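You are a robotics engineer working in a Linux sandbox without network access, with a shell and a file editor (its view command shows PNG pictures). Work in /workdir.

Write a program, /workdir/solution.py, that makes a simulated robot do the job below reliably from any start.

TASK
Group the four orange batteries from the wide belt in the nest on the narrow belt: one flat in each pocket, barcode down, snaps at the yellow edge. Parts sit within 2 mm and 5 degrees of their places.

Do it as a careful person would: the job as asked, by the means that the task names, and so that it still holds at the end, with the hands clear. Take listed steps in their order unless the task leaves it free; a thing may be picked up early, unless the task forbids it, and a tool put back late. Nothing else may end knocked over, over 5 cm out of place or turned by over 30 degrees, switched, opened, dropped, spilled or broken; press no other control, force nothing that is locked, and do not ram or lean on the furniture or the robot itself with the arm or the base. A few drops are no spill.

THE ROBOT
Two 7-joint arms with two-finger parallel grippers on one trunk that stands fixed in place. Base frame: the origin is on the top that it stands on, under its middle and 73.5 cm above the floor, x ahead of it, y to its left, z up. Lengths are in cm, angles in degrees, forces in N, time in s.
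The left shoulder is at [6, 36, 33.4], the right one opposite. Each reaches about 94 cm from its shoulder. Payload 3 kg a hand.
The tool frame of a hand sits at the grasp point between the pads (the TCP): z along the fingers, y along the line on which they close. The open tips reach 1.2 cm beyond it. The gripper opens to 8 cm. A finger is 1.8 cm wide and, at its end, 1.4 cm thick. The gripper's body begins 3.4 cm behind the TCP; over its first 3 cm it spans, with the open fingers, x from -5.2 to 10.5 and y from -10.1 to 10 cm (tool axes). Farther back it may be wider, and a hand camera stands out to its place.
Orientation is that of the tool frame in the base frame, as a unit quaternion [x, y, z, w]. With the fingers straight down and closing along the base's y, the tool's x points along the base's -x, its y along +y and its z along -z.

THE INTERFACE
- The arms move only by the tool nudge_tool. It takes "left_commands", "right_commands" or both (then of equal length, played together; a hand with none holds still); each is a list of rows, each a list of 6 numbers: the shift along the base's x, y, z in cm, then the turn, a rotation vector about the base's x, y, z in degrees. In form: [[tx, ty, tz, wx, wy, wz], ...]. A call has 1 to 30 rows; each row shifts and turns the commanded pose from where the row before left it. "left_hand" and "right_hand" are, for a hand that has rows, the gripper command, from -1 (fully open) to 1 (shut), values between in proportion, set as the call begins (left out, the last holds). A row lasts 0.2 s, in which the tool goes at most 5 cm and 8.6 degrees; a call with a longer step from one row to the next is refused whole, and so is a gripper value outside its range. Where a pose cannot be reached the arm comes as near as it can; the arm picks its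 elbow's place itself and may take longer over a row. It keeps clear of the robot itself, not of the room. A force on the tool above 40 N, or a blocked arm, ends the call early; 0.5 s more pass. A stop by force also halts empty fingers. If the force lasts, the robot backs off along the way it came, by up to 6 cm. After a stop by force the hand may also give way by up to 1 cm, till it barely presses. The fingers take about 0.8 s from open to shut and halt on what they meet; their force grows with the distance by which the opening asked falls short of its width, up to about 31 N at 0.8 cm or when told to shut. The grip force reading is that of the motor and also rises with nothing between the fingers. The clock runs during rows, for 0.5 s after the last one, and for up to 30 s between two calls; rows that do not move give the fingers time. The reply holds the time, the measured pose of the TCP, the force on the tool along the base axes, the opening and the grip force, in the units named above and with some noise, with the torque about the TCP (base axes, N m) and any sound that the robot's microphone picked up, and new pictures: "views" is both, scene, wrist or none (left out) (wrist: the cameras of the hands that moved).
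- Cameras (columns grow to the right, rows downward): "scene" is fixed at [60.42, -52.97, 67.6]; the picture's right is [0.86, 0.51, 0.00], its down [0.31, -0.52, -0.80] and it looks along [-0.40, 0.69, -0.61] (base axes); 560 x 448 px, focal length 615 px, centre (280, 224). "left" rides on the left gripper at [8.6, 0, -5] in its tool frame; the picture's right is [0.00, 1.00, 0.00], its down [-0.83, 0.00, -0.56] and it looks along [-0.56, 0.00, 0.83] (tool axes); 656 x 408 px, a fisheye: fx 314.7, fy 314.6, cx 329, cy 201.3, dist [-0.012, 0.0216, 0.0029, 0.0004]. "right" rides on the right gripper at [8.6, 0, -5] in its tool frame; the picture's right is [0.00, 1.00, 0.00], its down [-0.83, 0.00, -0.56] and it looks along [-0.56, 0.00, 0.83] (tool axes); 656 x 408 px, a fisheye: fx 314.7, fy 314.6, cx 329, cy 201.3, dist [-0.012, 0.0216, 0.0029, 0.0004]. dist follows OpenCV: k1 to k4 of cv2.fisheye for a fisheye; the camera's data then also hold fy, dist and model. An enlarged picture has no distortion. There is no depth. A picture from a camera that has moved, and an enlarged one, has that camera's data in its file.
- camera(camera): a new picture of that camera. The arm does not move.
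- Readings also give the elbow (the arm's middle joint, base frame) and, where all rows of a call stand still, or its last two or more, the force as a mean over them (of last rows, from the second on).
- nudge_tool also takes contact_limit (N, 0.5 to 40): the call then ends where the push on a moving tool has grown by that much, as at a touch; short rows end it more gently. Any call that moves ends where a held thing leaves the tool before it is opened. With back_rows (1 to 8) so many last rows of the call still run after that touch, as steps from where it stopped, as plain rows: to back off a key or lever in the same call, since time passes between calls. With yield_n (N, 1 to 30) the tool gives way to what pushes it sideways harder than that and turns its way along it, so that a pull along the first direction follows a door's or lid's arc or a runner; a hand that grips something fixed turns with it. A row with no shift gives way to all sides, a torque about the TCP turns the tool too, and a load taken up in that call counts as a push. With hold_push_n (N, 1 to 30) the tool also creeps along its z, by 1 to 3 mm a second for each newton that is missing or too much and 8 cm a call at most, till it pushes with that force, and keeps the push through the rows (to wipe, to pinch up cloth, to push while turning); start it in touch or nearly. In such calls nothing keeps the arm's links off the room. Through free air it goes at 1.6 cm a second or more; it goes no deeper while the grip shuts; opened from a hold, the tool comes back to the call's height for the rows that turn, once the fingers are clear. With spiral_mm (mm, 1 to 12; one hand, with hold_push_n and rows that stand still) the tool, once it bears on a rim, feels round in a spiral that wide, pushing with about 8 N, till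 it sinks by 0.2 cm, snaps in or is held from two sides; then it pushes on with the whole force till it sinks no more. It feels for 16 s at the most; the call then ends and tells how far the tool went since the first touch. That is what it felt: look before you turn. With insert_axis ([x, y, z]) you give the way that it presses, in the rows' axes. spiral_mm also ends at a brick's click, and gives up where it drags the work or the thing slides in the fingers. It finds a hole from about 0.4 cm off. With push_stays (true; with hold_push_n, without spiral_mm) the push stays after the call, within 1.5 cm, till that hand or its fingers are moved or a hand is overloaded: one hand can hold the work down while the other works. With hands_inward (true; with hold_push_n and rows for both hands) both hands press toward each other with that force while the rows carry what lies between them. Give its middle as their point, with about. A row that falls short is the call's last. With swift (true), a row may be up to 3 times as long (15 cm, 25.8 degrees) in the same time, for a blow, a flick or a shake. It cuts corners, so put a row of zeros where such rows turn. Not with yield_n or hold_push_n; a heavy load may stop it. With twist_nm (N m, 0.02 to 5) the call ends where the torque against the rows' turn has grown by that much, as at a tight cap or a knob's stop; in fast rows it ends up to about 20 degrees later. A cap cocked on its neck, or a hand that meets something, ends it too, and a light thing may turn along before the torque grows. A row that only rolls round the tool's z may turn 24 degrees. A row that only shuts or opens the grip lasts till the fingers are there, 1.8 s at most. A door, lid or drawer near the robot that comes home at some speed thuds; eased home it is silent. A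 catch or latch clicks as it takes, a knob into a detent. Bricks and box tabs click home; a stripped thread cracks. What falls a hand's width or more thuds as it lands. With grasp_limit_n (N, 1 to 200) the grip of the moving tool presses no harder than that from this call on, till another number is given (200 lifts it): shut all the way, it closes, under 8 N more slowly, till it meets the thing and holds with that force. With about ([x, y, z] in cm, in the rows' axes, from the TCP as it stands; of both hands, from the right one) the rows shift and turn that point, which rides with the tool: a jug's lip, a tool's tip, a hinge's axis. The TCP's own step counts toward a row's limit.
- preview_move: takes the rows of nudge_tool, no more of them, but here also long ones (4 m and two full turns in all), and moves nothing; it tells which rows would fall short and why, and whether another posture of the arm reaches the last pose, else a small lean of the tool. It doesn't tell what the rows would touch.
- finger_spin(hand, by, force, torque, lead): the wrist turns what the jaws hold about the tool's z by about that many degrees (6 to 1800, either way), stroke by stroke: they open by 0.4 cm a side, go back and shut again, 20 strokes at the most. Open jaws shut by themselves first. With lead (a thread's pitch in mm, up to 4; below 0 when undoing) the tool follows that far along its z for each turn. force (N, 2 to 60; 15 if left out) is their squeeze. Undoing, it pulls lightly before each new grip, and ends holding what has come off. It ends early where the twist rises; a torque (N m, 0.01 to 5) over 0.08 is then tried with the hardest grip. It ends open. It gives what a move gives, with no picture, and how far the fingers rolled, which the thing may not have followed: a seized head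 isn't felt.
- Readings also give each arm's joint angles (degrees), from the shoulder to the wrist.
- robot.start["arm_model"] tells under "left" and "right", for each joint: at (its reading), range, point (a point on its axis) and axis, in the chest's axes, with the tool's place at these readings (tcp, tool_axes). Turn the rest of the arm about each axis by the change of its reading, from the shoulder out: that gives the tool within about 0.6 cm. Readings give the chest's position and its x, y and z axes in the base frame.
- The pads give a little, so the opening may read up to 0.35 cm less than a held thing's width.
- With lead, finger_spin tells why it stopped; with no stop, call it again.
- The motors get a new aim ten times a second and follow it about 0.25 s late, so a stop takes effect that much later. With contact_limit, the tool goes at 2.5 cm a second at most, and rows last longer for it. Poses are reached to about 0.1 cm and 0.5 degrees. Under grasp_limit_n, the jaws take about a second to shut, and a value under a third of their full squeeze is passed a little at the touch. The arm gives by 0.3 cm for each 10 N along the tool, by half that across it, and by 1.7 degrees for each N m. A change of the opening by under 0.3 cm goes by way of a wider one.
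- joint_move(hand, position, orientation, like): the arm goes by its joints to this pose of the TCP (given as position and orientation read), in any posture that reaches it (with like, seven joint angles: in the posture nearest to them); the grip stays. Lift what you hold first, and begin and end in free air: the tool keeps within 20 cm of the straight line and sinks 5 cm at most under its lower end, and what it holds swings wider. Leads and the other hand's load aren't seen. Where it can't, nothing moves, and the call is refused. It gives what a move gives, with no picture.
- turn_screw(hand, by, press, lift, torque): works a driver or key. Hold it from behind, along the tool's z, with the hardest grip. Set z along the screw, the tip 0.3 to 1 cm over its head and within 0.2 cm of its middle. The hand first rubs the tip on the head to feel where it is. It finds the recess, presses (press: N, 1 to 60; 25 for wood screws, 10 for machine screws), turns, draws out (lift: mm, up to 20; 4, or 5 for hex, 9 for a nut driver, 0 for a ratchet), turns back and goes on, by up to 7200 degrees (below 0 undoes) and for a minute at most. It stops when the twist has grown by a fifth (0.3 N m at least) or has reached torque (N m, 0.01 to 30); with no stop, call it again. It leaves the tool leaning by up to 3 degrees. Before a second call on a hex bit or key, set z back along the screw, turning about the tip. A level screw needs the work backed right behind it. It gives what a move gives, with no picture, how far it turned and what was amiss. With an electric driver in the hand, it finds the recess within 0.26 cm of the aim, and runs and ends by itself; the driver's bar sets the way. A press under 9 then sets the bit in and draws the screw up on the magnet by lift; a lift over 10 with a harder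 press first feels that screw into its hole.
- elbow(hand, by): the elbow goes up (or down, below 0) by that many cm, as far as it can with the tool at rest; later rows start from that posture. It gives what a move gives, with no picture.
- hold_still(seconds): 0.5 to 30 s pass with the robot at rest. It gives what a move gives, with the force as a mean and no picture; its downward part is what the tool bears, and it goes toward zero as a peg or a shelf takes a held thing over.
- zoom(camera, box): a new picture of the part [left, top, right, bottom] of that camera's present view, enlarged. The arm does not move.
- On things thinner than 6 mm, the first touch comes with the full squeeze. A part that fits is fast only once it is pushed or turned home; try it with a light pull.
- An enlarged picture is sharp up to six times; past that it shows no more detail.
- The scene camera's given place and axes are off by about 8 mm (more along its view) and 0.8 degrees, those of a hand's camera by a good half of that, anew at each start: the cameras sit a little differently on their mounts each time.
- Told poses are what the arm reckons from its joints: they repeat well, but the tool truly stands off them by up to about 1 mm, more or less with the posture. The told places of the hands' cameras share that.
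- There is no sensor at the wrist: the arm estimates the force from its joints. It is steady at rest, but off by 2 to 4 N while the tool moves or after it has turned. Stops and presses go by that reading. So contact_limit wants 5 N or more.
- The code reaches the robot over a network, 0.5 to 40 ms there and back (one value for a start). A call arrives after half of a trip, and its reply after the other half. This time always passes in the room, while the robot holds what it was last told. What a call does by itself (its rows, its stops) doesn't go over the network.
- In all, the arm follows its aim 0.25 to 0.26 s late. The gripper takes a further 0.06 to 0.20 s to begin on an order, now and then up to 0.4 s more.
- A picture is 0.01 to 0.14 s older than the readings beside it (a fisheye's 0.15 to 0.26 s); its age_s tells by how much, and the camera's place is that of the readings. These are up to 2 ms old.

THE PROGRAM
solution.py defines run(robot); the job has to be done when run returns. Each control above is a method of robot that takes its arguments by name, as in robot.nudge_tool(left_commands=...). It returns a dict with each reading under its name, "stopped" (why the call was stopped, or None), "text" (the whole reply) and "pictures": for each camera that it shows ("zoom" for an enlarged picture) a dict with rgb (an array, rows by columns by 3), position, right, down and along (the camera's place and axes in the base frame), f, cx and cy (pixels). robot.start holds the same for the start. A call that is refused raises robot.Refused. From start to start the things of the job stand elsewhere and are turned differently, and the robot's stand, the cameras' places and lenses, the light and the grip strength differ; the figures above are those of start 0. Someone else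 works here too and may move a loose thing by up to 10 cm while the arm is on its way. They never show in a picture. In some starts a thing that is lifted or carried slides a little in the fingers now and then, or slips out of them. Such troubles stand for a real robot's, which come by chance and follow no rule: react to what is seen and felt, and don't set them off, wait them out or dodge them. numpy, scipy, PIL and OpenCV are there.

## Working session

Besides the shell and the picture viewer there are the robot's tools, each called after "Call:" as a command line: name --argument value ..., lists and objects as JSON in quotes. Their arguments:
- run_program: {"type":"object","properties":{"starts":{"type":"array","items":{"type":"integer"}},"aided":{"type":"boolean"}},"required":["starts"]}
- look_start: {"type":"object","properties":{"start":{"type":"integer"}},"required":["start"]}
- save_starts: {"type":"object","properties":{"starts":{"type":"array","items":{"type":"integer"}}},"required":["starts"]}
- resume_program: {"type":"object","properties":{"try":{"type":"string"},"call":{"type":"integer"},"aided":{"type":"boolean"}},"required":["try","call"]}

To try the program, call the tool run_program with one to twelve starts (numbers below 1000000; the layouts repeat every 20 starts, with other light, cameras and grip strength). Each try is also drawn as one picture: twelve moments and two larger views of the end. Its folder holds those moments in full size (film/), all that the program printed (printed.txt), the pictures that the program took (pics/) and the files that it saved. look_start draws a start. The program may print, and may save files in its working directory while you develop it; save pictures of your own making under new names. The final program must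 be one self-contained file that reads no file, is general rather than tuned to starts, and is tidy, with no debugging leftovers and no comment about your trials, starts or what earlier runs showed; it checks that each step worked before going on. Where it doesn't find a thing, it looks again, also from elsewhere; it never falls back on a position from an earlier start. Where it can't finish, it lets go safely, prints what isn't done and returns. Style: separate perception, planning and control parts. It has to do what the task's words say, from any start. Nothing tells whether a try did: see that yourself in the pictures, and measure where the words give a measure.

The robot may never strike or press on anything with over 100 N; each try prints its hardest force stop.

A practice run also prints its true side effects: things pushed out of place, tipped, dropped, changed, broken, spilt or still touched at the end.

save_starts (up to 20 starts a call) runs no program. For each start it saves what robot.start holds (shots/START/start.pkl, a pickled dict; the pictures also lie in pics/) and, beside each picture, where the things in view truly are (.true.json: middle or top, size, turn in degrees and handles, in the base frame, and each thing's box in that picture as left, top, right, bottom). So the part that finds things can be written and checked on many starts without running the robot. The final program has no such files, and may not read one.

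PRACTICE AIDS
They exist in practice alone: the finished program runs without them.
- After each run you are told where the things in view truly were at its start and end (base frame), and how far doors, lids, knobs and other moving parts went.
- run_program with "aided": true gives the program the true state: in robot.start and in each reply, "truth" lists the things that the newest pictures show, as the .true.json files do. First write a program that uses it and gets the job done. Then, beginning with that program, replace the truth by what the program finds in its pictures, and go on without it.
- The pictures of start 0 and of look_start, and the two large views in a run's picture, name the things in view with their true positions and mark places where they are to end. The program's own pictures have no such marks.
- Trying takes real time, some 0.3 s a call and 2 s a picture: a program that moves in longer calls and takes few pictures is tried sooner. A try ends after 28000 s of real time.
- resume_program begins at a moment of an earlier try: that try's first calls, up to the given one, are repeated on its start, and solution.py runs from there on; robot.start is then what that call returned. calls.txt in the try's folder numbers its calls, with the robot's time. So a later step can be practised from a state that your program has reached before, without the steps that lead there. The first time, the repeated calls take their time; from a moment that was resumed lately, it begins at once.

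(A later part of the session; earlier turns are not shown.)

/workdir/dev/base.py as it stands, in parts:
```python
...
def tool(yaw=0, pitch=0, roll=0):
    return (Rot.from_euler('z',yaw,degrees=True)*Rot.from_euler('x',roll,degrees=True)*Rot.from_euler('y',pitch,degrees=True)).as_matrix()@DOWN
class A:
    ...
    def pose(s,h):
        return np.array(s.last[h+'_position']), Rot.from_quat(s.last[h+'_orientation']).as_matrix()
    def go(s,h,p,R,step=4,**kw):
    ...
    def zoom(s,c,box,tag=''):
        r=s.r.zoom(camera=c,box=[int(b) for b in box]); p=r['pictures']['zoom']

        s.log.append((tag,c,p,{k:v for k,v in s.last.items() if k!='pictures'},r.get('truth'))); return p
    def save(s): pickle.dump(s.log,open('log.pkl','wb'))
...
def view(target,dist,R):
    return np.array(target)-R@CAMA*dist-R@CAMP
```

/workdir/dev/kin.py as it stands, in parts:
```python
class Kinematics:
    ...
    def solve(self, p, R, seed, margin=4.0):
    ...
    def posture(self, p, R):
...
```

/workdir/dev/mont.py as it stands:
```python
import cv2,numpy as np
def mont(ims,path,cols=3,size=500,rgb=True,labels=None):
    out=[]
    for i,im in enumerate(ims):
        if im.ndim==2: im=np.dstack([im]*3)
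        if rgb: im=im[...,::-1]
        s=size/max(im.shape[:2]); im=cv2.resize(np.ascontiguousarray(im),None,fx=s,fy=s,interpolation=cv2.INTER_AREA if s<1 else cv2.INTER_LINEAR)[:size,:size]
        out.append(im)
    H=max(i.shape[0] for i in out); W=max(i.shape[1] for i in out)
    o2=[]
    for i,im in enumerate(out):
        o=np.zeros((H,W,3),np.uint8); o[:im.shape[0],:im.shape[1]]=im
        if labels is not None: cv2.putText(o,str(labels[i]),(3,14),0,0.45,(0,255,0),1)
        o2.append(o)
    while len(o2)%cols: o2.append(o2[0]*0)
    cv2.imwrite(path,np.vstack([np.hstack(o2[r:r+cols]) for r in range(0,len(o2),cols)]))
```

```bash
cd /workdir; cat dev/base.py dev/kin.py > solution.py; cat >> solution.py <<'EOF'
import re,builtins
def prev(a,h,poses):
    p0,R0=a.pose(h); rows=[]
    for p,R in poses:
        rows.append([*map(float,np.array(p)-p0),*map(float,Rot.from_matrix(R@R0.T).as_rotvec(degrees=True))]); p0,R0=np.array(p),R
    return a.r.preview_move(**{h+'_commands':rows})['text']
def run(robot):
    f=open('mylog.txt','w')
    def print(*a): builtins.print(*a,file=f,flush=True)
    a=A(robot); K={h:Kinematics(robot.start,h) for h in('left','right')}
    def jm(h,p,R):
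        p=np.array(p,float); q=K[h].posture(p,R)
        a.last=robot.joint_move(hand=h,position=p.tolist(),orientation=Rot.from_matrix(R).as_quat().tolist(),like=np.degrees(q).tolist())
    jm('right',[38,0,11],tool(60))
    for az,r,z in [(11,51,30),(30,51,30),(50,48,30),(80,45,30),(15,38,45),(0,38,50)]:
        jm('left',[6+r*np.cos(np.radians(az)),36+r*np.sin(np.radians(az)),z],tool(az))
        print('park',az,r,z)
        for b,yaw in [([25.7,26.1],84),([14.3,20.8],83),([20.6,29.1],32),([25,33.5],-12),([24.4,40.4],88)]:
            o=[]
            for fl in (0,180):
                y=yaw+270+fl
                t=prev(a,'right',[(b+[11],tool(y)),(b+[6],tool(y)),(b+[2],tool(y))])
                o.append(re.sub(r'right hand would fall short: |the arm would |no clear posture reaches the last pose from here|degrees about the base axes|it does with the tool| degrees','',t)[:110])
            print('  ',b,o)
    print(prev(a,'right',[([30,0,20],tool(60)),([8,0,20],tool(60)),([0,0,20],tool(60))]))
EOF
cd dev; python3 - <<'EOF'
import pickle,numpy as np,cv2
L=pickle.load(open('../runs/005_start2/log.pkl','rb'))
def ray(p,u):
    if 'dist' in p: x=cv2.fisheye.undistortPoints(np.array([[u]],float),np.array([[p['f'],0,p['cx']],[0,p['fy'],p['cy']],[0,0,1]]),p['dist'])[0,0]
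    else: x=(np.array(u)-[p['cx'],p['cy']])/p['f']
    d=p['right']*x[0]+p['down']*x[1]+p['along']; return p['position'],d/np.linalg.norm(d)
def tri(rs):
    A=sum(np.eye(3)-np.outer(d,d) for c,d in rs); b=sum((np.eye(3)-np.outer(d,d))@c for c,d in rs); return np.linalg.solve(A,b)
print('monitor corner',tri([ray(L[5][2],(222,47)),ray(L[0][2],(303,365))]),tri([ray(L[5][2],(222,47)),ray(L[1][2],(240,335))]))
print('light',tri([ray(L[0][2],(305,322)),ray(L[1][2],(248,283))]))
EOF
```

```text
monitor corner [57.17925882 60.01144385 78.88604046] [54.14364935 55.81992535 79.15203192]
light [57.97381624 80.80201162 74.63597592]
```

Call:
run_program --starts '[13]' --aided true

```text
start 13: the program ran to its end; ended at 13 s after 68 calls; force stops 0; side effects: none; picture: runs/008_start13/film.png
truly, at the start (base frame, cm): rechargeable battery middle [21.5, -12.8, 0.9], turned 113.0 degrees; rechargeable battery middle [14.3, 20.8, 0.9], turned 83.0 degrees; rechargeable battery middle [21.2, -1.3, 0.9], turned 175.0 degrees; rechargeable battery middle [20.6, 29.1, 0.9], turned 32.0 degrees; block battery middle [56.1, -2.4, 0.9], turned 90.0 degrees; block battery middle [56.3, 0.4, 0.9], turned 90.0 degrees; block battery middle [56.3, 3.2, 0.9], turned 91.0 degrees; block battery middle [56.2, 6.0, 0.9], turned 90.0 degrees; block battery middle [56.5, -9.6, 0.9], turned 90.0 degrees; block battery middle [56.4, -12.4, 0.9], turned 90.0 degrees; grouping nest middle [48.8, 9.5, 0.9], turned 90.0 degrees; block battery middle [56.5, -15.2, 0.9], turned 90.0 degrees; block battery middle [56.4, 13.2, 0.9], turned 91.0 degrees; block battery middle [56.2, -18.0, 0.9], turned 89.0 degrees; block battery middle [56.2, 16.0, 0.9], turned 91.0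 degrees; block battery middle [56.3, 18.8, 0.9], turned 92.0 degrees
truly, at the end (base frame, cm): rechargeable battery middle [21.5, -12.8, 0.9], turned 113.0 degrees; rechargeable battery middle [14.3, 20.8, 0.9], turned 83.0 degrees; rechargeable battery middle [21.2, -1.3, 0.9], turned 175.0 degrees; rechargeable battery middle [20.6, 29.1, 0.9], turned 32.0 degrees; block battery middle [32.9, -3.0, 0.9], turned 84.0 degrees; block battery middle [32.5, -5.8, 0.9], turned 84.0 degrees; block battery middle [32.3, -8.6, 0.9], turned 85.0 degrees; block battery middle [32.4, 11.4, 0.9], turned 94.0 degrees; block battery middle [32.0, -11.3, 0.9], turned 84.0 degrees; grouping nest middle [48.8, 9.5, 0.9], turned 90.0 degrees; block battery middle [32.2, 14.2, 0.9], turned 93.0 degrees; block battery middle [32.2, 17.0, 0.9], turned 93.0 degrees; block battery middle [56.1, -2.4, 0.9], turned 90.0 degrees; block battery middle [56.3, 0.4, 0.9], turned 90.0 degrees; block battery middle [56.3, 3.2, 0.9], turned 91.0 degrees; block battery middle [56.2, 6.0, 0.9], turned 90.0 degrees
```

```bash
cd /workdir; cat runs/008_start13/mylog.txt
```

```text
park 11 51 30
   [25.7, 26.1] ['every row is in reach', 'every row is in reach']
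   [14.3, 20.8] ['row 1, 2, 3 (row 1: meet the other arm; short by 1.5 cm and 3.0; ;  turned by [2.0, 15.0, 0.0] about the base ', 'row 1, 2, 3 (row 1: meet the other arm; short by 1.5 cm and 5.0; ;  turned by [2.0, 15.0, 0.0] about the base ']
   [20.6, 29.1] ['row 1, 2, 3 (row 1: meet the other arm; short by 5.6 cm and 19.0; ;  turned by [7.0, 29.0, 0.0] about the base', 'every row is in reach']
   [25, 33.5] ['row 1, 2, 3 (row 1: meet the other arm; short by 9.5 cm and 43.0; ;  turned by [3.0, 15.0, 0.0] about the base', "row 1, 2, 3 (row 1: meet the robot's body; short by 2.3 cm and 1.0; ;  turned by [3.0, 15.0, 0.0] about the ba"]
   [24.4, 40.4] ['row 1, 2, 3 (row 1: meet the other arm; short by 4.7 cm and 7.0; ;  turned by [22.0, 20.0, 0.0] about the base', 'row 1, 2 (row 1: meet the other arm; short by 4.1 cm and 11.0; another posture of the arm reaches the last pos']
park 30 51 30
   [25.7, 26.1] ['every row is in reach', 'every row is in reach']
   [14.3, 20.8] ['row 1, 2, 3 (row 1: meet the other arm; short by 2.0 cm and 4.0; ;  turned by [2.0, 15.0, 0.0] about the base ', 'row 1, 2, 3 (row 1: meet the other arm; short by 2.2 cm and 8.0; ;  turned by [2.0, 15.0, 0.0] about the base ']
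   [20.6, 29.1] ['row 1, 2, 3 (row 1: meet the other arm; short by 5.6 cm and 20.0; ;  turned by [7.0, 29.0, 0.0] about the base', 'every row is in reach']
   [25, 33.5] ['row 1, 2, 3 (row 1: meet the other arm; short by 10.1 cm and 46.0; ;  turned by [3.0, 15.0, 0.0] about the bas', "row 1, 2, 3 (row 1: meet the robot's body; short by 2.3 cm and 1.0; ;  turned by [3.0, 15.0, 0.0] about the ba"]
   [24.4, 40.4] ['row 1, 2, 3 (row 1: meet the other arm; short by 7.1 cm and 10.0; ;  turned by [22.0, 20.0, 0.0] about the bas', 'row 1, 2, 3 (row 1: meet the other arm; short by 6.1 cm and 16.0; another posture of the arm reaches the last ']
park 50 48 30
   [25.7, 26.1] ['every row is in reach', 'every row is in reach']
   [14.3, 20.8] ['row 1, 2, 3 (row 1: meet the other arm; short by 1.8 cm and 4.0; ;  turned by [2.0, 15.0, 0.0] about the base ', 'row 1, 2, 3 (row 1: meet the other arm; short by 1.7 cm and 6.0; ;  turned by [2.0, 15.0, 0.0] about the base ']
   [20.6, 29.1] ['row 1, 2, 3 (row 1: meet the other arm; short by 4.7 cm and 16.0; ;  turned by [7.0, 29.0, 0.0] about the base', 'row 1, 2, 3 (row 1: meet the other arm; short by 3.6 cm and 7.0; another posture of the arm reaches the last p']
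   [25, 33.5] ['row 1, 2, 3 (row 1: meet the other arm; short by 10.4 cm and 47.0; ;  turned by [3.0, 15.0, 0.0] about the bas', 'row 1, 2, 3 (row 1: meet the other arm; short by 2.3 cm and 1.0; ;  turned by [3.0, 15.0, 0.0] about the base ']
   [24.4, 40.4] ['row 1, 2, 3 (row 1: meet the other arm; short by 8.3 cm and 12.0; ;  turned by [22.0, 20.0, 0.0] about the bas', 'row 1, 2, 3 (row 1: meet the other arm; short by 8.1 cm and 23.0; another posture of the arm reaches the last ']
park 80 45 30
   [25.7, 26.1] ['every row is in reach', 'every row is in reach']
   [14.3, 20.8] ["row 1, 2, 3 (row 1: meet the robot's body; short by 1.0 cm and 2.0; ;  turned by [2.0, 15.0, 0.0] about the ba", "row 1, 2, 3 (row 1: meet the robot's body; short by 0.6 cm and 2.0; ;  turned by [2.0, 15.0, 0.0] about the ba"]
   [20.6, 29.1] ['row 1, 2, 3 (row 1: meet the other arm; short by 3.3 cm and 11.0; ;  turned by [7.0, 29.0, 0.0] about the base', 'row 1, 2, 3 (row 1: meet the other arm; short by 3.4 cm and 6.0; another posture of the arm reaches the last p']
   [25, 33.5] ['row 1, 2, 3 (row 1: meet the other arm; short by 9.0 cm and 40.0; ;  turned by [3.0, 15.0, 0.0] about the base', "row 1, 2, 3 (row 1: meet the robot's body; short by 2.3 cm and 1.0; ;  turned by [3.0, 15.0, 0.0] about the ba"]
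   [24.4, 40.4] ['row 1, 2, 3 (row 1: meet the other arm; short by 8.3 cm and 12.0; ;  turned by [22.0, 20.0, 0.0] about the bas', 'row 1, 2, 3 (row 1: meet the other arm; short by 7.1 cm and 20.0; another posture of the arm reaches the last ']
park 15 38 45
   [25.7, 26.1] ['every row is in reach', 'every row is in reach']
   [14.3, 20.8] ['row 1, 2, 3 (row 1: meet the other arm; short by 1.4 cm and 3.0; ;  turned by [2.0, 15.0, 0.0] about the base ', 'row 1, 2, 3 (row 1: meet the other arm; short by 1.3 cm and 5.0; ;  turned by [2.0, 15.0, 0.0] about the base ']
   [20.6, 29.1] ['row 1, 2, 3 (row 1: meet the other arm; short by 5.6 cm and 20.0; ;  turned by [7.0, 29.0, 0.0] about the base', 'every row is in reach']
   [25, 33.5] ['row 1, 2, 3 (row 1: meet the other arm; short by 9.3 cm and 42.0; ;  turned by [3.0, 15.0, 0.0] about the base', "row 1, 2, 3 (row 1: meet the robot's body; short by 2.1 cm and 1.0; ;  turned by [3.0, 15.0, 0.0] about the ba"]
   [24.4, 40.4] ['row 1, 2, 3 (row 1: meet the other arm; short by 4.7 cm and 7.0; ;  turned by [22.0, 20.0, 0.0] about the base', 'row 1 (row 1: meet the other arm; short by 4.1 cm and 11.0; another posture of the arm reaches the last pose)']
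park 0 38 50
   [25.7, 26.1] ['every row is in reach', 'every row is in reach']
   [14.3, 20.8] ["row 1, 2, 3 (row 1: meet the robot's body; short by 1.1 cm and 2.0; ;  turned by [2.0, 15.0, 0.0] about the ba", "row 1, 2, 3 (row 1: meet the robot's body; short by 0.6 cm and 2.0; ;  turned by [2.0, 15.0, 0.0] about the ba"]
   [20.6, 29.1] ['row 1, 2, 3 (row 1: meet the other arm; short by 5.5 cm and 19.0; ;  turned by [7.0, 29.0, 0.0] about the base', 'every row is in reach']
   [25, 33.5] ['row 1, 2, 3 (row 1: meet the other arm; short by 8.1 cm and 36.0; ;  turned by [3.0, 15.0, 0.0] about the base', 'row 1, 2, 3 (row 1: meet the other arm; short by 2.8 cm and 1.0; ;  turned by [3.0, 15.0, 0.0] about the base ']
   [24.4, 40.4] ['row 1, 2, 3 (row 1: meet the other arm; short by 1.2 cm and 2.0; ;  turned by [22.0, 20.0, 0.0] about the base', 'row 1 (row 1: meet the other arm; short by 1.0 cm and 3.0; another posture of the arm reaches the last pose)']
right hand would fall short: row 3 (row 3: the arm would meet the robot's body; short by 4.4 cm and 0.0 degrees; no clear posture reaches the last pose from here)
```

```bash
cd /workdir; cat dev/base.py dev/kin.py > solution.py; cat >> solution.py <<'EOF'
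import builtins
def grip(w): return 1-w/4.0
def bats(t): return [x for x in t if 'rechar' in x['name']]
def print(*a): builtins.print(*a,file=_f,flush=True)
def run(robot):
    global _f; _f=open('mylog.txt','w')
    a=A(robot); K={h:Kinematics(robot.start,h) for h in('left','right')}
    def jm(h,p,R):
        p=np.array(p,float); q=K[h].posture(p,R)
        a.last=robot.joint_move(hand=h,position=p.tolist(),orientation=Rot.from_matrix(R).as_quat().tolist(),like=np.degrees(q).tolist())
    h='right'
    def hand(w): a.last=robot.nudge_tool(right_commands=[[0]*6],right_hand=grip(w)); print('W',a.last['right_width'],[k+str(v) for k,v in a.last.items() if 'sound' in k or 'hear' in k])
    def look(c):
        for y,p,d,s in [(0,34,22,55),(40,0,18,70),(100,10,40,40)]:
            R=tool(y,p); jm(h,view(c,d,R),R); a.zoom(h,[329-s,201-s,329+s,201+s],'odd')
        b=min(bats(a.log[-1][4]),key=lambda x:np.linalg.norm(np.subtract(x['centre'],c))); print('NOW',b); return b
    jm('left',[56,46,30],tool())
    c=np.array([34.3,-5.6,0.9]); yaw=7
    for i in range(3):
        R=tool(yaw,42); g=np.r_[c[:2],1.7]
        jm(h,g-R[:,2]*11,R); a.go(h,g-R[:,2]*3,R,right_hand=grip(6.6)); a.go(h,g,R,step=.5,contact_limit=8); hand(0)
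        a.zoom(h,[229,208,429,408],'held')
        a.go(h,g+[0,0,3],R,step=1); R=tool(0,-23); g=np.array([38,-5.6,4]); a.go(h,g,R,step=1)
        a.go(h,g-[0,0,2.3],R,step=.2,contact_limit=7); a.zoom(h,[229,208,429,408],'held'); print([(x['centre'],x['tilt']) for x in bats(a.log[-1][4])]); hand(7); a.go(h,g+[0,0,8],R,right_hand=-1)
        b=look([38,-5.6,1]); c=np.array(b['centre']); yaw=0
    for c,yaw,t,ty in [([28.3,-18.9],-47+90,[50.3,-6.8],0),([25.3,-0.9],77-90,[52.4,1.6],0),([26.1,17.6],85,[37.4,-0.2],10)]:
        if c[1]<-10: R=tool(yaw,15)
        else: R=tool(yaw)
        jm(h,[*c,11],R); a.go(h,[*c,2],R,step=1.5,right_hand=grip(4.2)); hand(0); a.go(h,[*c,5],R)
        R=tool(ty,15 if c[1]<-10 else 0); a.go(h,[*t,5],R); hand(5); a.go(h,[*t,12],R,right_hand=-1); look([*t,1.5])
    a.save()
EOF
```

```text
(no output)
```

Call:
run_program --starts '[4]' --aided true

```text
start 4: the program ran to its end; ended at 122 s after 91 calls; force stops 0; side effects: none; picture: runs/009_start4/film.png
truly, at the start (base frame, cm): rechargeable battery middle [28.3, -18.9, 0.9], turned -47.0 degrees; rechargeable battery middle [26.1, 17.6, 0.9], turned -5.0 degrees; rechargeable battery middle [34.3, -5.6, 0.9], turned -173.0 degrees; rechargeable battery middle [25.3, -0.9, 0.9], turned 77.0 degrees; block battery middle [61.2, -28.0, 0.9], turned 89.0 degrees; block battery middle [61.5, -25.2, 0.9], turned 90.0 degrees; block battery middle [61.4, -22.4, 0.9], turned 90.0 degrees; block battery middle [61.3, 21.3, 0.9], turned 91.0 degrees; block battery middle [61.5, -19.6, 0.9], turned 90.0 degrees; block battery middle [61.2, 24.1, 0.9], turned 91.0 degrees; block battery middle [61.4, 18.5, 0.9], turned 91.0 degrees; block battery middle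 [61.3, 26.9, 0.9], turned 90.0 degrees; block battery middle [61.2, 11.6, 0.9], turned 91.0 degrees; block battery middle [61.3, 8.8, 0.9], turned 92.0 degrees; block battery middle [61.0, 34.3, 0.9], turned 91.0 degrees; block battery middle [61.1, -12.4, 0.9], turned 90.0 degrees
truly, at the end (base frame, cm): rechargeable battery middle [49.8, -6.8, 2.0], turned -90.0 degrees; rechargeable battery middle [38.1, -2.0, 1.3], turned -131.0 degrees; rechargeable battery middle [38.0, -5.6, 0.9], turned 0.0 degrees; rechargeable battery middle [52.8, 1.6, 2.4], turned 88.0 degrees; block battery middle [61.0, 42.7, 0.9], turned 91.0 degrees; block battery middle [60.7, 50.3, 0.9], turned 89.0 degrees; block battery middle [61.1, 39.9, 0.9], turned 92.0 degrees; block battery middle [60.8, 53.1, 0.9], turned 88.0 degrees; block battery middle [61.1, 37.1, 0.9], turned 90.0 degrees; block battery middle [37.9, -13.0, 0.9], turned 84.0 degrees; block battery middle [60.8, 55.9, 0.9], turned 88.0 degrees; block battery middle [37.5, -15.8, 0.9], turned 84.0 degrees; block battery middle [61.0, 34.3, 0.9], turned 91.0 degrees; block battery middle [61.0, 58.7, 0.9], turned 89.0 degrees; block battery middle [37.3, -18.6, 0.9], turned 85.0 degrees; block battery middle [37.4, 1.4, 0.9], turned 94.0 degrees
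```

```bash
cd /workdir; grep -E "^(NOW|W|\[)|stopped" runs/009_start4/mylog.txt | sed 's/the force on the tool.*got//' | cut -c1-170; cd dev; python3 -c "
import pickle
from mont import mont
L=pickle.load(open('../runs/009_start4/log.pkl','rb'))
o=[l[2]['rgb'] for l in L if l[0]=='odd']
mont([l[2]['rgb'] for l in L if l[0]=='held'][:3]+[o[i] for i in (0,1,3,4,6,7,9,10,12,13,15,16)],'/workdir/pics/odd.png',5,360)
"
```

```text
W 4.8 []
go right [38.  -5.6  1.7] err [0.06 0.05 0.23] [0.09 0.04 0.14] stopped in row 12 (right hand):  [0.0, 0.0, 0.6] 4.8 [90.2, 34.9, -37.7, 152.3, -3.4, -13.4, 63.2]
[([28.3, -18.9, 0.9], 0), ([26.1, 17.6, 0.9], 0), ([38.8, -5.5, 1.6], 65), ([25.3, -0.9, 0.9], 0)]
W 7.0 []
NOW {'name': 'rechargeable battery', 'centre': [38.2, -5.5, 1.3], 'size': [2.6, 4.8, 1.7], 'yaw': -6.0, 'tilt': 90, 'foot_top_z': [0.0, 2.6]}
W 0.0 []
[([28.3, -18.9, 0.9], 0), ([26.1, 17.6, 0.9], 0), ([30.8, -5.7, 1.3], 90), ([25.3, -0.9, 0.9], 0)]
W 6.96 []
NOW {'name': 'rechargeable battery', 'centre': [30.8, -5.7, 1.3], 'size': [2.6, 4.8, 1.7], 'yaw': -177.0, 'tilt': 90, 'foot_top_z': [0.0, 2.6]}
W 4.81 []
[([28.3, -18.9, 0.9], 0), ([26.1, 17.6, 0.9], 0), ([38.4, -5.6, 1.5], 155), ([25.3, -0.9, 0.9], 0)]
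W 7.0 []
NOW {'name': 'rechargeable battery', 'centre': [38.0, -5.6, 0.9], 'size': [2.6, 4.8, 1.7], 'yaw': 0.0, 'tilt': 180, 'foot_top_z': [0.0, 1.7]}
W 2.55 []
W 5.04 []
NOW {'name': 'rechargeable battery', 'centre': [49.8, -6.8, 2.0], 'size': [2.6, 4.8, 1.7], 'yaw': -90.0, 'tilt': 37, 'foot_top_z': [-0.2, 4.1]}
W 2.53 []
W 5.04 []
NOW {'name': 'rechargeable battery', 'centre': [52.8, 1.6, 2.4], 'size': [2.6, 4.8, 1.7], 'yaw': 88.0, 'tilt': 11, 'foot_top_z': [1.0, 3.7]}
W 2.53 []
W 5.04 []
NOW {'name': 'rechargeable battery', 'centre': [38.1, -2.0, 1.3], 'size': [2.6, 4.8, 1.7], 'yaw': -131.0, 'tilt': 90, 'foot_top_z': [0.0, 2.6]}
```

View /workdir/pics/odd.png

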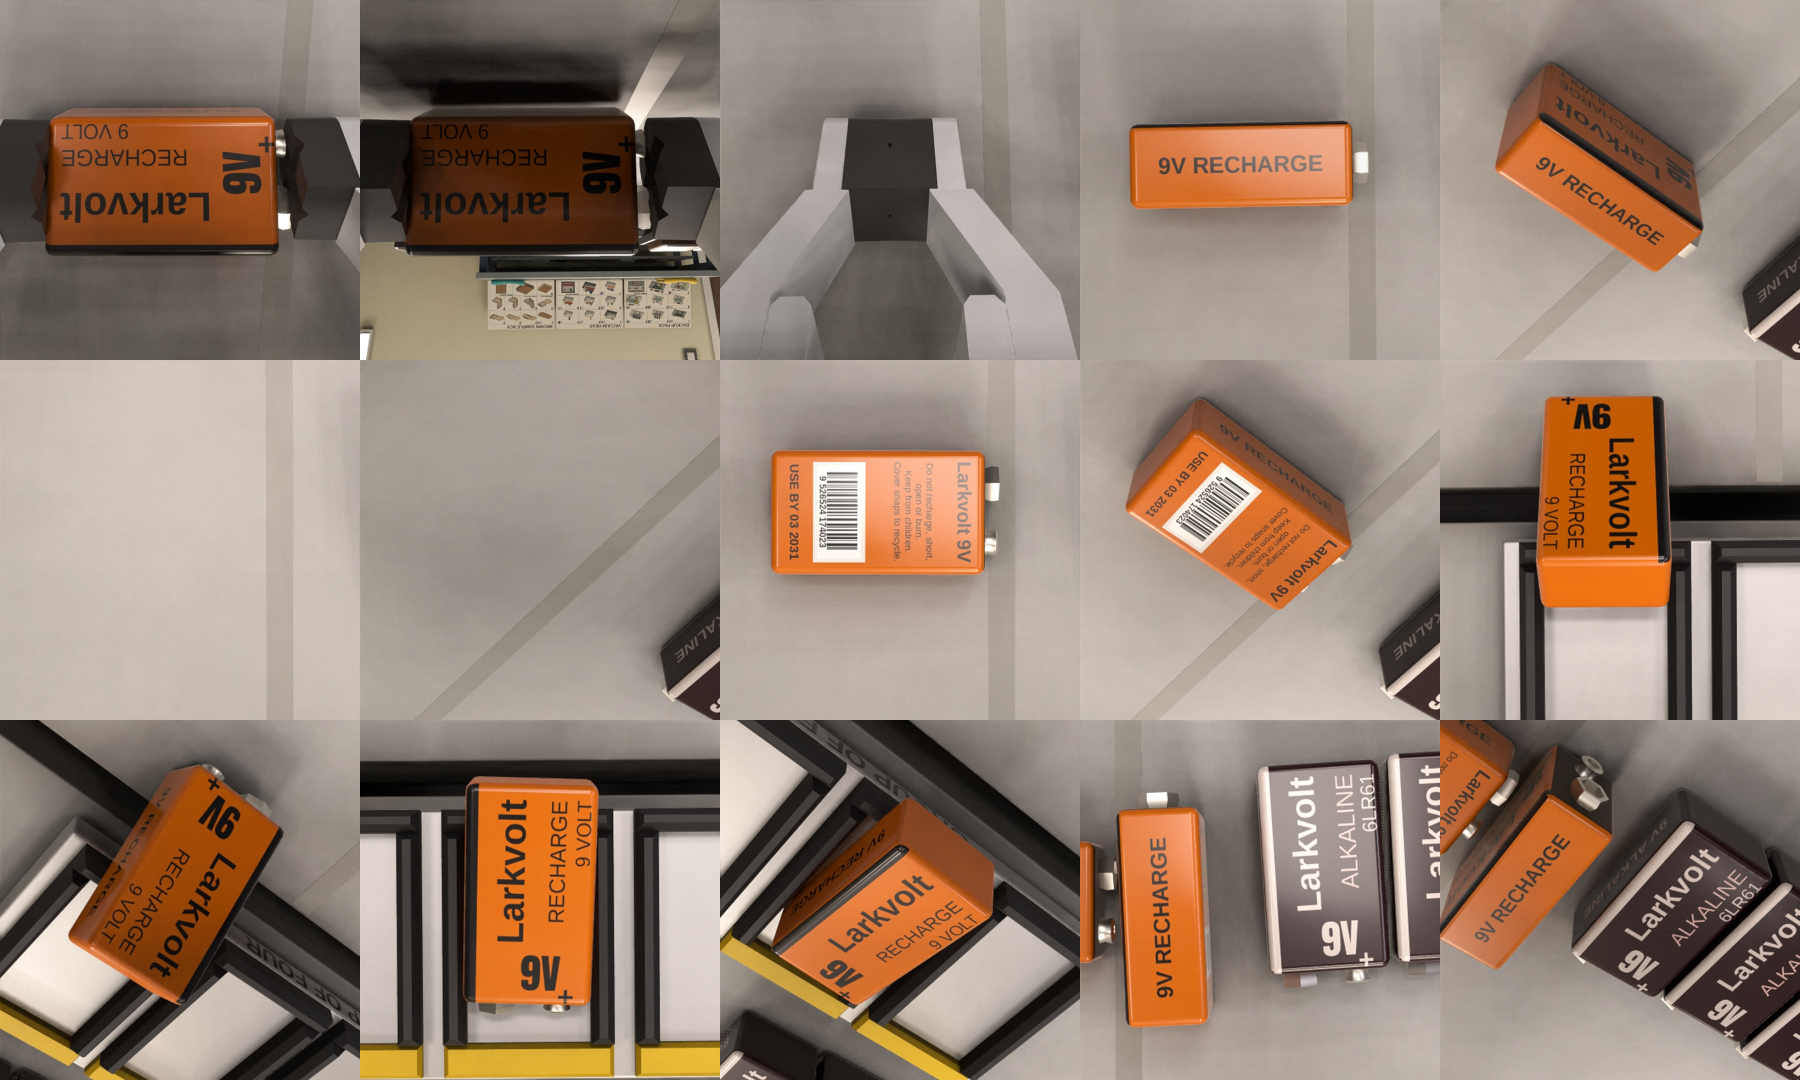

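```bash
cd /workdir/dev; cat > p0_head.py <<'EOF'
"""Group the four orange batteries in the nest: flat, barcode down, snaps at the yellow edge.

Lengths are in cm and angles in degrees; the belts' top is the plane z = 0 of the base frame.
A battery's frame has x toward the snaps and z out of the label, the face opposite the barcode.
The nest's frame has x toward the yellow edge and y along the row of pockets.
"""
import itertools
from dataclasses import dataclass

import cv2
import numpy as np
from scipy import ndimage, sparse
from scipy.optimize import least_squares
from scipy.sparse.csgraph import dijkstra
from scipy.spatial.transform import Rotation

# ======================================================================================
# The parts and basic geometry
# ======================================================================================

HALF = np.array([2.25, 1.325, 0.875])       # half the size of a battery's body
BEVEL = 0.13                                # radius of its edges
SNAP_LENGTH = 0.35
STRIPE_EDGE = -1.09                         # the label's black stripe lies beyond this y
# What is not orange on each face (axis, side): two ranges in the other axes and its density.
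PRINT = {
    (2, 1): [(-2.3, 2.3, -1.4, STRIPE_EDGE, 1.0), (-1.9, 1.0, -0.69, -0.11, 0.4),
             (-1.9, 0.6, 0.33, 0.69, 0.3), (-1.9, -0.5, 0.83, 1.15, 0.25),
             (1.28, 1.97, -0.23, 0.57, 0.75)],
    (2, -1): [(-1.38, -0.28, -1.07, 1.07, 1.0), (-1.9, -1.68, -1.0, 1.0, 0.4),
              (0.3, 1.2, -1.0, 1.0, 0.2), (1.67, 1.98, -1.05, 1.05, 0.4)],
    (1, 1): [(-1.67, 1.67, -0.18, 0.18, 0.45)],
    (1, -1): [(-1.67, 1.67, -0.18, 0.18, 0.45), (-2.3, 2.3, 0.77, 0.9, 1.0)],
    (0, 1): [(-1.25, 1.25, -0.9, 0.9, 1.0)],
}

POCKETS = 4
PITCH = 4.2
NEST_HALF = np.array([3.0, 8.6])
FLOOR, WALL_TOP, YELLOW_TOP = 1.1, 1.8, 1.35
POCKET_HALF_WIDTH = 1.365
POCKET_BACK, POCKET_FRONT = -2.465, 2.155
WALL, YELLOW_WALL = 0.49, 0.73              # thicknesses
LEAD_IN = (0.175, 0.29)                     # width and height of the black walls' chamfer

UP = np.array([0.0, 0.0, 1.0])
CORNERS = np.array(list(itertools.product((-1, 1), repeat=3))) * HALF


def unit(v):
    return v / np.maximum(np.linalg.norm(v, axis=-1, keepdims=True), 1e-9)


def turn(vector):
    """Rotation matrix of a rotation vector."""
    return Rotation.from_rotvec(vector, degrees=True).as_matrix()


def turn_between(first, second):
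    """Rotation vector, about the outer axes, that takes one orientation to another."""
    return Rotation.from_matrix(second @ first.T).as_rotvec(degrees=True)


def heading(v):
    return np.degrees(np.arctan2(v[1], v[0]))


def wrap(angle):
    return (angle + 180) % 360 - 180


class Pose:
    """A frame: its origin p and its axes, the columns of R."""

    def __init__(self, p=(0, 0, 0), R=np.eye(3)):
        self.p, self.R = np.array(p, float), np.array(R, float)

    def __matmul__(self, other):
        return Pose(self.p + self.R @ other.p, self.R @ other.R)

    def inverse(self):
        return Pose(-self.R.T @ self.p, self.R.T)

    def outer(self, points):
        return np.asarray(points) @ self.R.T + self.p

    def inner(self, points):
        return (np.asarray(points) - self.p) @ self.R

    def moved(self, shift, rotation=(0, 0, 0)):
        return Pose(self.p + shift, turn(rotation) @ self.R)

    def near(self, other, distance, angle):
        return (np.linalg.norm(self.p - other.p) <= distance
                and np.linalg.norm(turn_between(self.R, other.R)) <= angle)


def resting_height(R):
    """How far a battery's middle is above its lowest corner."""
    return np.abs(R[2]) @ HALF


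def seat(nest, pocket):
    """The pose of a battery that sits as it should in a pocket."""
    y = (pocket - (POCKETS - 1) / 2) * PITCH
    return nest @ Pose([(POCKET_BACK + POCKET_FRONT) / 2, y, FLOOR + HALF[2]])

EOF
cat > p1_perc.py <<'EOF'

# ======================================================================================
# Perception
# ======================================================================================

class View:
    """A white-balanced picture with its camera; mount corrects the camera's told place."""

    def __init__(self, picture, mount=Pose()):
        axes = np.column_stack([picture["right"], picture["down"], picture["along"]])
        self.told = Pose(picture["position"], Rotation.from_matrix(axes).as_matrix())
        self.camera = self.told @ mount
        self.focal = np.array([picture["f"], picture.get("fy", picture["f"])])
        self.centre = np.array([picture["cx"], picture["cy"]])
        self.distortion = picture["dist"] if picture.get("model") == "fisheye" else None
        rgb = cv2.GaussianBlur(np.asarray(picture["rgb"], np.float32), (0, 0), 0.8)
        self.size = np.array(rgb.shape[1::-1])
        some = rgb[::4, ::4].reshape(-1, 3)
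        grey = some[(some.min(1) > 0.72 * some.max(1)) & (some.min(1) > 40) & (some.max(1) < 245)]
        if len(grey) > 50:
            rgb = rgb / np.median(grey / grey[:, 1:2], axis=0)
        red, green, self.blue = cv2.split(rgb)
        self.light = green
        self.orange = np.clip(np.minimum.reduce([
            red - self.blue, 2.2 * (red - 1.35 * green + 0.35 * self.blue),
            3.5 * (green - self.blue)]), 0, None)
        self.purity = self.orange / (red + 20)
        self.yellow = np.clip(green - self.blue - 0.8 * np.abs(red - green), 0, None) / (green + 20)

    def project(self, points, camera=None):
        q = (camera or self.camera).inner(points)
        if self.distortion is None:
            return q[..., :2] / np.maximum(q[..., 2:], 1e-3) * self.focal + self.centre
        theta = np.arctan2(np.linalg.norm(q[..., :2], axis=-1, keepdims=True), q[..., 2:])
        bent = theta * np.polyval([*self.distortion[::-1], 1], theta ** 2)
        return unit(q[..., :2]) * bent * self.focal + self.centre

    def inside(self, pixels):
        return np.all((pixels >= 1) & (pixels <= self.size - 2), axis=-1)

    def scale(self, point):
        """Pixels per cm at a point."""
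        return self.focal[0] / np.linalg.norm(point - self.camera.p)


def sample(channel, pixels):
    return ndimage.map_coordinates(channel, [pixels[..., 1], pixels[..., 0]], order=1)


@dataclass
class Edges:
    """Model points with the picture edges that were found for them."""
    points: np.ndarray
    pixels: np.ndarray
    normals: np.ndarray
    sought: int

    def misses(self, view, pose, camera=None):
        """How far, in cm at the thing, each model point lies beside its edge."""
        offsets = view.project(pose.outer(self.points), camera) - self.pixels
        return (offsets * self.normals).sum(1) / view.scale(pose.p)


def find_edges(view, channel, pose, outline, reach, least_step):
    """Seek, within reach across a model's outline, where the channel rises most going inward."""
    points, along, inward = outline
    pixels = view.project(pose.outer(points))
    tangents = view.project(pose.outer(points + 0.05 * along)) - pixels
    normals = unit(tangents[:, ::-1] * [-1, 1])
    inner = view.project(pose.outer(points + 0.01 * inward)) - pixels
    normals *= np.sign((inner * normals).sum(1, keepdims=True))
    span = int(reach * view.scale(pose.p)) + 3
    steps = np.arange(-span, span + 1)
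    lines = pixels[:, None] + normals[:, None] * steps[:, None]
    profiles = np.mean([sample(channel, lines + k * tangents[:, None]) for k in (-1, 0, 1)], axis=0)
    slopes = ndimage.gaussian_filter1d(profiles, 1.0, axis=1, order=1, mode="nearest")
    rows, best = np.arange(len(points)), slopes[:, 1:-1].argmax(1) + 1
    before, peak, after = (slopes[rows, best + k] for k in (-1, 0, 1))
    offsets = steps[best] + 0.5 * (before - after) / np.minimum(before - 2 * peak + after, -1e-6)
    seen = view.inside(lines).all(1)
    good = seen & (peak > least_step) & (peak >= before) & (peak >= after)
    return Edges(points[good], (pixels + normals * offsets[:, None])[good], normals[good], seen.sum())


def robust_fit(residuals, count):
    return least_squares(residuals, np.zeros(count), loss="cauchy", max_nfev=12).x


# ---- the nest ------------------------------------------------------------------------

def nest_walls():
    """Each wall as (axis it runs along, its middle, its two faces, is it the yellow one)."""
    for pocket in range(POCKETS):
        x, y, _ = seat(Pose(), pocket).p
        yield 0, x, y - POCKET_HALF_WIDTH - WALL, y - POCKET_HALF_WIDTH, False
        yield 0, x, y + POCKET_HALF_WIDTH, y + POCKET_HALF_WIDTH + WALL, False
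        yield 1, y, POCKET_BACK - WALL, POCKET_BACK, False
        yield 1, y, POCKET_FRONT, POCKET_FRONT + YELLOW_WALL, True


def nest_outline(view, nest, batteries):
    """Points on the walls' contours that no battery hides from the camera."""
    eye, rows = nest.inner(view.camera.p), []
    for axis, middle, low, high, yellow in nest_walls():
        top, (wide, deep) = (YELLOW_TOP, (0.04, 0.07)) if yellow else (WALL_TOP, LEAD_IN)
        section = np.array([[low, FLOOR], [low, top - deep], [low + wide, top],
                            [high - wide, top], [high, top - deep], [high, FLOOR]])
        slant = (section[:, 0] - eye[1 - axis]) / (eye[2] - section[:, 1])
        along, across = np.eye(3)[axis], np.eye(3)[1 - axis]
        stations = np.linspace(-0.8, 0.8, 7) if axis else np.linspace(-1.6, 1.6, 9)
        for (side, z), sign in ((section[slant.argmin()], 1), (section[slant.argmax()], -1)):
            rows += [((middle + s) * along + side * across + z * UP, along, sign * across)
                     for s in stations]
    rows = np.array(rows)
    for battery in batteries:
        rays = nest.outer(rows[:, 0]) - view.camera.p
        rows = rows[~trace(battery, view.camera.p, rays, HALF + 0.15)[0]]
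    return rows.transpose(1, 0, 2)


def fit_nest(views, nest, batteries=(), mount=None, reaches=(0.45, 0.3, 0.15, 0.07)):
    """Refine the nest's pose, and the camera's mount too if one is given.

    Returns the pose, the mount and the share of the outline that was found in its place.
    """
    def varied(x):
        return (nest.moved([x[0], x[1], 0], x[2] * UP),
                None if mount is None else mount.moved(x[3:6], x[6:9]))

    def residuals(x):
        pose, fix = varied(x)
        terms = [found.misses(view, pose, fix and view.told @ fix) / (reach / 3)
                 for view, found in zip(views, edges)]
        if fix:
            terms += [fix.p, turn_between(np.eye(3), fix.R)]
        return np.concatenate(terms + [0.01 * x])

    for reach in reaches:
        edges = [find_edges(view, -view.blue, nest, nest_outline(view, nest, batteries), reach, 4)
                 for view in views]
        nest, mount = varied(robust_fit(residuals, 3 if mount is None else 9))
        for view in views if mount else ():
            view.camera = view.told @ mount
    hits = sum((np.abs(found.misses(view, nest)) < 0.04).sum() for view, found in zip(views, edges))
    return nest, mount, hits / max(sum(found.sought for found in edges), 60)


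# ---- batteries -----------------------------------------------------------------------

def trace(pose, eye, rays, half=HALF):
    """Rays against a box: which ones hit, the axis of the face and the spot in the box's frame."""
    origin, directions = pose.inner(eye), rays @ pose.R + 1e-12
    enter = (-np.sign(directions) * half - origin) / directions
    leave = (np.sign(directions) * half - origin) / directions
    depth = enter.max(-1)
    return depth < leave.min(-1), enter.argmax(-1), origin + directions * depth[..., None]


def paint(pose, eye, rays):
    """How orange a battery would look along each ray, and which rays hit it."""
    hit, face, spot = trace(pose, eye, rays)
    look = hit.astype(np.float32)
    sides = np.sign(pose.inner(eye))
    for (axis, side), marks in PRINT.items():
        if side == sides[axis]:
            u, v = (spot[..., k] for k in range(3) if k != axis)
            on_face = hit & (face == axis)
            for u0, u1, v0, v1, density in marks:
                look[on_face & (u > u0) & (u < u1) & (v > v0) & (v < v1)] = 1 - density
    return look, hit


class Patch:
    """An undistorted cut-out round a point: 1 where it is orange, whatever the light, else 0."""

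    def __init__(self, view, point, radius, step, others=()):
        self.eye = view.camera.p
        ahead = point - self.eye
        right = unit(np.cross(view.camera.R[:, 1], ahead))
        down = unit(np.cross(ahead, right))
        count = 2 * round(radius / step) + 1
        fine = (np.arange(3 * count) - (3 * count - 1) / 2) * step / 3
        rays = ahead + fine[None, :, None] * right + fine[:, None, None] * down
        purity = sample(view.purity, view.project(self.eye + rays))
        level = ndimage.maximum_filter(ndimage.uniform_filter(purity, 3), round(2.1 / step) | 1)
        look = np.clip(2 * purity / np.maximum(level, 0.22) - 0.6, 0, 1)
        self.look = cv2.resize(look, (count, count), interpolation=cv2.INTER_AREA)
        self.rays = rays[1::3, 1::3]
        for other in others:
            self.look[trace(other, self.eye, self.rays, HALF + 0.05)[0]] = 0

    def likeness(self, pose):
        """Correlation of a battery's print with the picture, 0 if its place is not orange."""
        look, hit = paint(pose, self.eye, self.rays)
        hit = ndimage.binary_erosion(hit)
        if hit.sum() < 50 or self.look[hit].mean() < 0.7 * look[hit].mean():
            return 0.0
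        a, b = (cv2.GaussianBlur(np.where(hit, x - x[hit].mean(), 0), (0, 0), 1.3)[hit]
                for x in (look, self.look))
        return float(a @ b / np.sqrt((a @ a + 0.1) * (b @ b + 0.1)))


def battery_outline(eye):
    """Points on the border of a battery's orange, as seen from a place in its own frame."""
    rows, axes = [], np.eye(3)
    for (a, b), sa, sb in itertools.product(itertools.permutations(range(3), 2), (-1, 1), (-1, 1)):
        # Go from face a over the rounded edge toward face b, till the orange ends or turns away.
        first, second, along = sa * axes[a], sb * axes[b], axes[3 - a - b]
        core = (first + second) * (HALF - BEVEL)
        u, v = (eye - core) @ first, (eye - core) @ second
        if (a, sa) == (0, 1) or u <= BEVEL:
            continue
        angle = np.arctan2(v, u) + np.arccos(BEVEL / np.hypot(u, v))
        if (b, sb) == (0, 1):
            angle = min(angle, END_BORDER)
        elif (a, sa, b, sb) == (1, -1, 2, 1):
            angle = min(angle, STRIPE_BORDER)
        if (a, sa, b, sb) == (2, 1, 1, -1):
            point = np.array([0, STRIPE_EDGE, HALF[2]])
        elif angle < np.pi / 2:
            point = core + BEVEL * (np.cos(angle) * first + np.sin(angle) * second)
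        else:
            continue
        length = along @ HALF - 0.25
        rows += [(point + s * along, along, -second)
                 for s in np.linspace(-length, length, round(12 * length))]
    return np.array(rows).reshape(-1, 3, 3).transpose(1, 0, 2)

END_BORDER, STRIPE_BORDER = 1.2, 0.4

# How far a fit may take a battery from its first guess: shifts, then turns, in the guess's frame.
LOOSE = np.array([3, 3, 3, 60, 60, 60])


def fit_battery(view, guess, leeway, reaches=(0.5, 0.3, 0.15, 0.08)):
    """Refine a battery's pose; also returns the share of its outline found in its place."""
    def varied(x):
        return guess @ Pose(x[:3], turn(x[3:]))

    def residuals(step):
        misses = edges.misses(view, varied(x + step * units)) / (reach / 4)
        return np.concatenate([misses, np.repeat((x + step * units) / leeway / 4, 16)])

    x, units = np.zeros(6), np.minimum(leeway, [0.3, 0.3, 0.3, 8, 8, 8])
    for reach in reaches:
        outline = battery_outline(varied(x).inner(view.camera.p))
        edges = find_edges(view, view.orange, varied(x), outline, reach, 2.5)
        x = x + robust_fit(residuals, 6) * units
    pose = varied(x)
    close = np.abs(edges.misses(view, pose)) < max(0.035, 1.2 / view.scale(pose.p))
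    return pose, close.sum() / max(len(outline[0]), 1)
EOF
cat > lib.py <<'EOF'
import pickle,glob,time,sys
for f in ['p0_head.py','p1_perc.py']+sorted(glob.glob('p1b*.py'))+sorted(glob.glob('p2*.py')): exec(compile(open(f).read(),f,'exec'))
from mont import mont
np.set_printoptions(precision=2,suppress=True,linewidth=160)
def tpose(b):
    R=turn((b['yaw']-90)*UP); return Pose(np.array(b['centre'])-R[:,0]*SNAP_LENGTH/2,R)
def tnest(L):
    return [x for l in L for x in l[4] if 'nest' in x['name']][0]
def tcp(st,h): return Pose(st[h+'_position'],Rotation.from_quat(st[h+'_orientation']).as_matrix())
def draw(pic,view,pts,col=(0,255,0),im=None):
    im=pic['rgb'].copy() if im is None else im
    for u in view.project(pts): cv2.circle(im,tuple(np.round(np.clip(u,-1e4,1e4)*8).astype(int).tolist()),12,col,-1,cv2.LINE_AA,3)
    return im
EOF
cat > t_cal.py <<'EOF'
from lib import *
M={}
for f in sorted(glob.glob('../runs/00[67]*/log.pkl')):
    L=pickle.load(open(f,'rb')); tn=tnest(L)
    for h in('left','right'):
        ls=[l for l in L if l[0]=='nest' and l[1]==h]
        if h=='right': ls=ls[1:]
        if not ls: continue
        t=time.time(); V=[View(l[2]) for l in ls]
        bs=[tpose(b) for b in ls[0][4] if 'rech' in b['name']]
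        n,m,q=fit_nest(V,Pose([*tn['centre'][:2],0]),bs,Pose())
        M[f,h]=(m.p,m.R,n.p,n.R)
        print(f[12:19],h[0],len(V),n.p[:2]-tn['centre'][:2],round(heading(n.R[:,0]),2),m.p,turn_between(np.eye(3),m.R),round(q,2),round(time.time()-t,1))
pickle.dump(M,open('mounts.pkl','wb'))
EOF
python3 t_cal.py
```

```text
start0/ l 3 [-0.07  0.16] -1.88 [ 0.38 -0.25 -0.78] [-0.46 -0.97  1.23] 0.91 0.1
start0/ r 3 [0.01 0.02] 1.2 [-0.19 -0.01 -0.25] [-0.09  0.4  -1.14] 0.95 0.1
start1/ l 3 [ 0.06 -0.06] -1.65 [-0.2   0.69  0.43] [ 0.8  -0.96  1.22] 0.78 0.1
start1/ r 3 [-0.04 -0.05] 1.54 [ 0.13 -0.06 -0.07] [-0.04  0.42 -1.64] 0.75 0.1
start12 l 3 [ 0.07 -0.05] 0.15 [ 0.04 -0.04  1.57] [-0.49 -0.09 -0.09] 0.95 0.1
start12 r 3 [-0.01 -0.  ] -0.3 [ 0.27  0.14 -0.03] [ 0.04 -0.05  0.49] 0.84 0.1
start13 l 3 [ 0.04 -0.05] -2.59 [0.42 0.14 1.46] [ 0.43 -0.75  2.83] 0.8 0.1
start13 r 3 [-0.09 -0.03] 1.27 [-0.17  0.05 -0.16] [-0.13  0.35 -0.7 ] 0.82 0.1
start15 l 3 [ 0.03 -0.01] -0.18 [ 0.4  -0.11  0.53] [-0.3  -0.38  0.4 ] 0.88 0.1
start16 r 3 [0.01 0.11] -0.68 [-0.17  0.19 -0.52] [ 0.56 -0.15  0.61] 0.8 0.1
start18 l 3 [-0.06  0.06] 3.02 [-0.27 -0.28  0.52] [-0.03  0.73 -3.25] 0.89 0.1
start18 r 3 [0.01 0.02] 1.16 [-0.27 -0.09  0.63] [ 0.7  -0.24 -1.22] 0.87 0.1
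start19 l 3 [0.12 0.06] 1.14 [-0.42 -0.44 -0.77] [-0.38  0.73 -0.84] 0.83 0.1
start19 r 3 [-0.01  0.03] 1.0 [0.03 1.08 0.23] [ 3.95  0.39 -1.26] 0.57 0.1
start3/ l 3 [-0.01  0.06] 0.21 [-0.09  0.17  0.05] [-0.35 -0.17 -0.26] 0.81 0.1
start3/ r 3 [0.03 0.07] -1.85 [0.18 0.04 0.5 ] [ 0.41 -0.82  1.93] 0.94 0.1
start4/ l 3 [-0.01 -0.03] -1.2 [ 0.51 -0.31 -0.81] [-0.16 -0.67  0.76] 0.89 0.1
start4/ r 3 [-0.04 -0.07] -2.51 [0.46 0.28 0.21] [-0.57 -0.49  2.64] 0.97 0.1
start5/ l 3 [ 0.21 -0.13] -0.04 [ 0.44 -0.61 -0.46] [-0.68 -0.13 -0.12] 0.81 0.1
start6/ l 3 [ 0.01 -0.04] -0.08 [-0.19 -0.57 -0.22] [-0.01  0.36 -0.13] 0.92 0.1
start6/ r 3 [-0.13 -0.04] -0.89 [ 0.45 -0.31  0.3 ] [ 0.02 -0.64  1.52] 0.46 0.1
start7/ l 3 [-0.   -0.02] -0.33 [ 0.09 -0.   -0.16] [ 0.42 -0.26  0.42] 0.95 0.1
start7/ r 3 [0.03 0.01] 0.47 [ 0.16 -0.27  0.97] [ 0.66  0.32 -0.45] 0.94 0.1
start8/ l 3 [-0.04  0.01] 0.3 [-0.38 -0.04  0.29] [-0.29  0.31 -0.63] 0.94 0.1
start8/ r 3 [ 0.04 -0.  ] -0.14 [0.01 0.31 0.5 ] [-0.   -0.06 -0.05] 0.82 0.1
```

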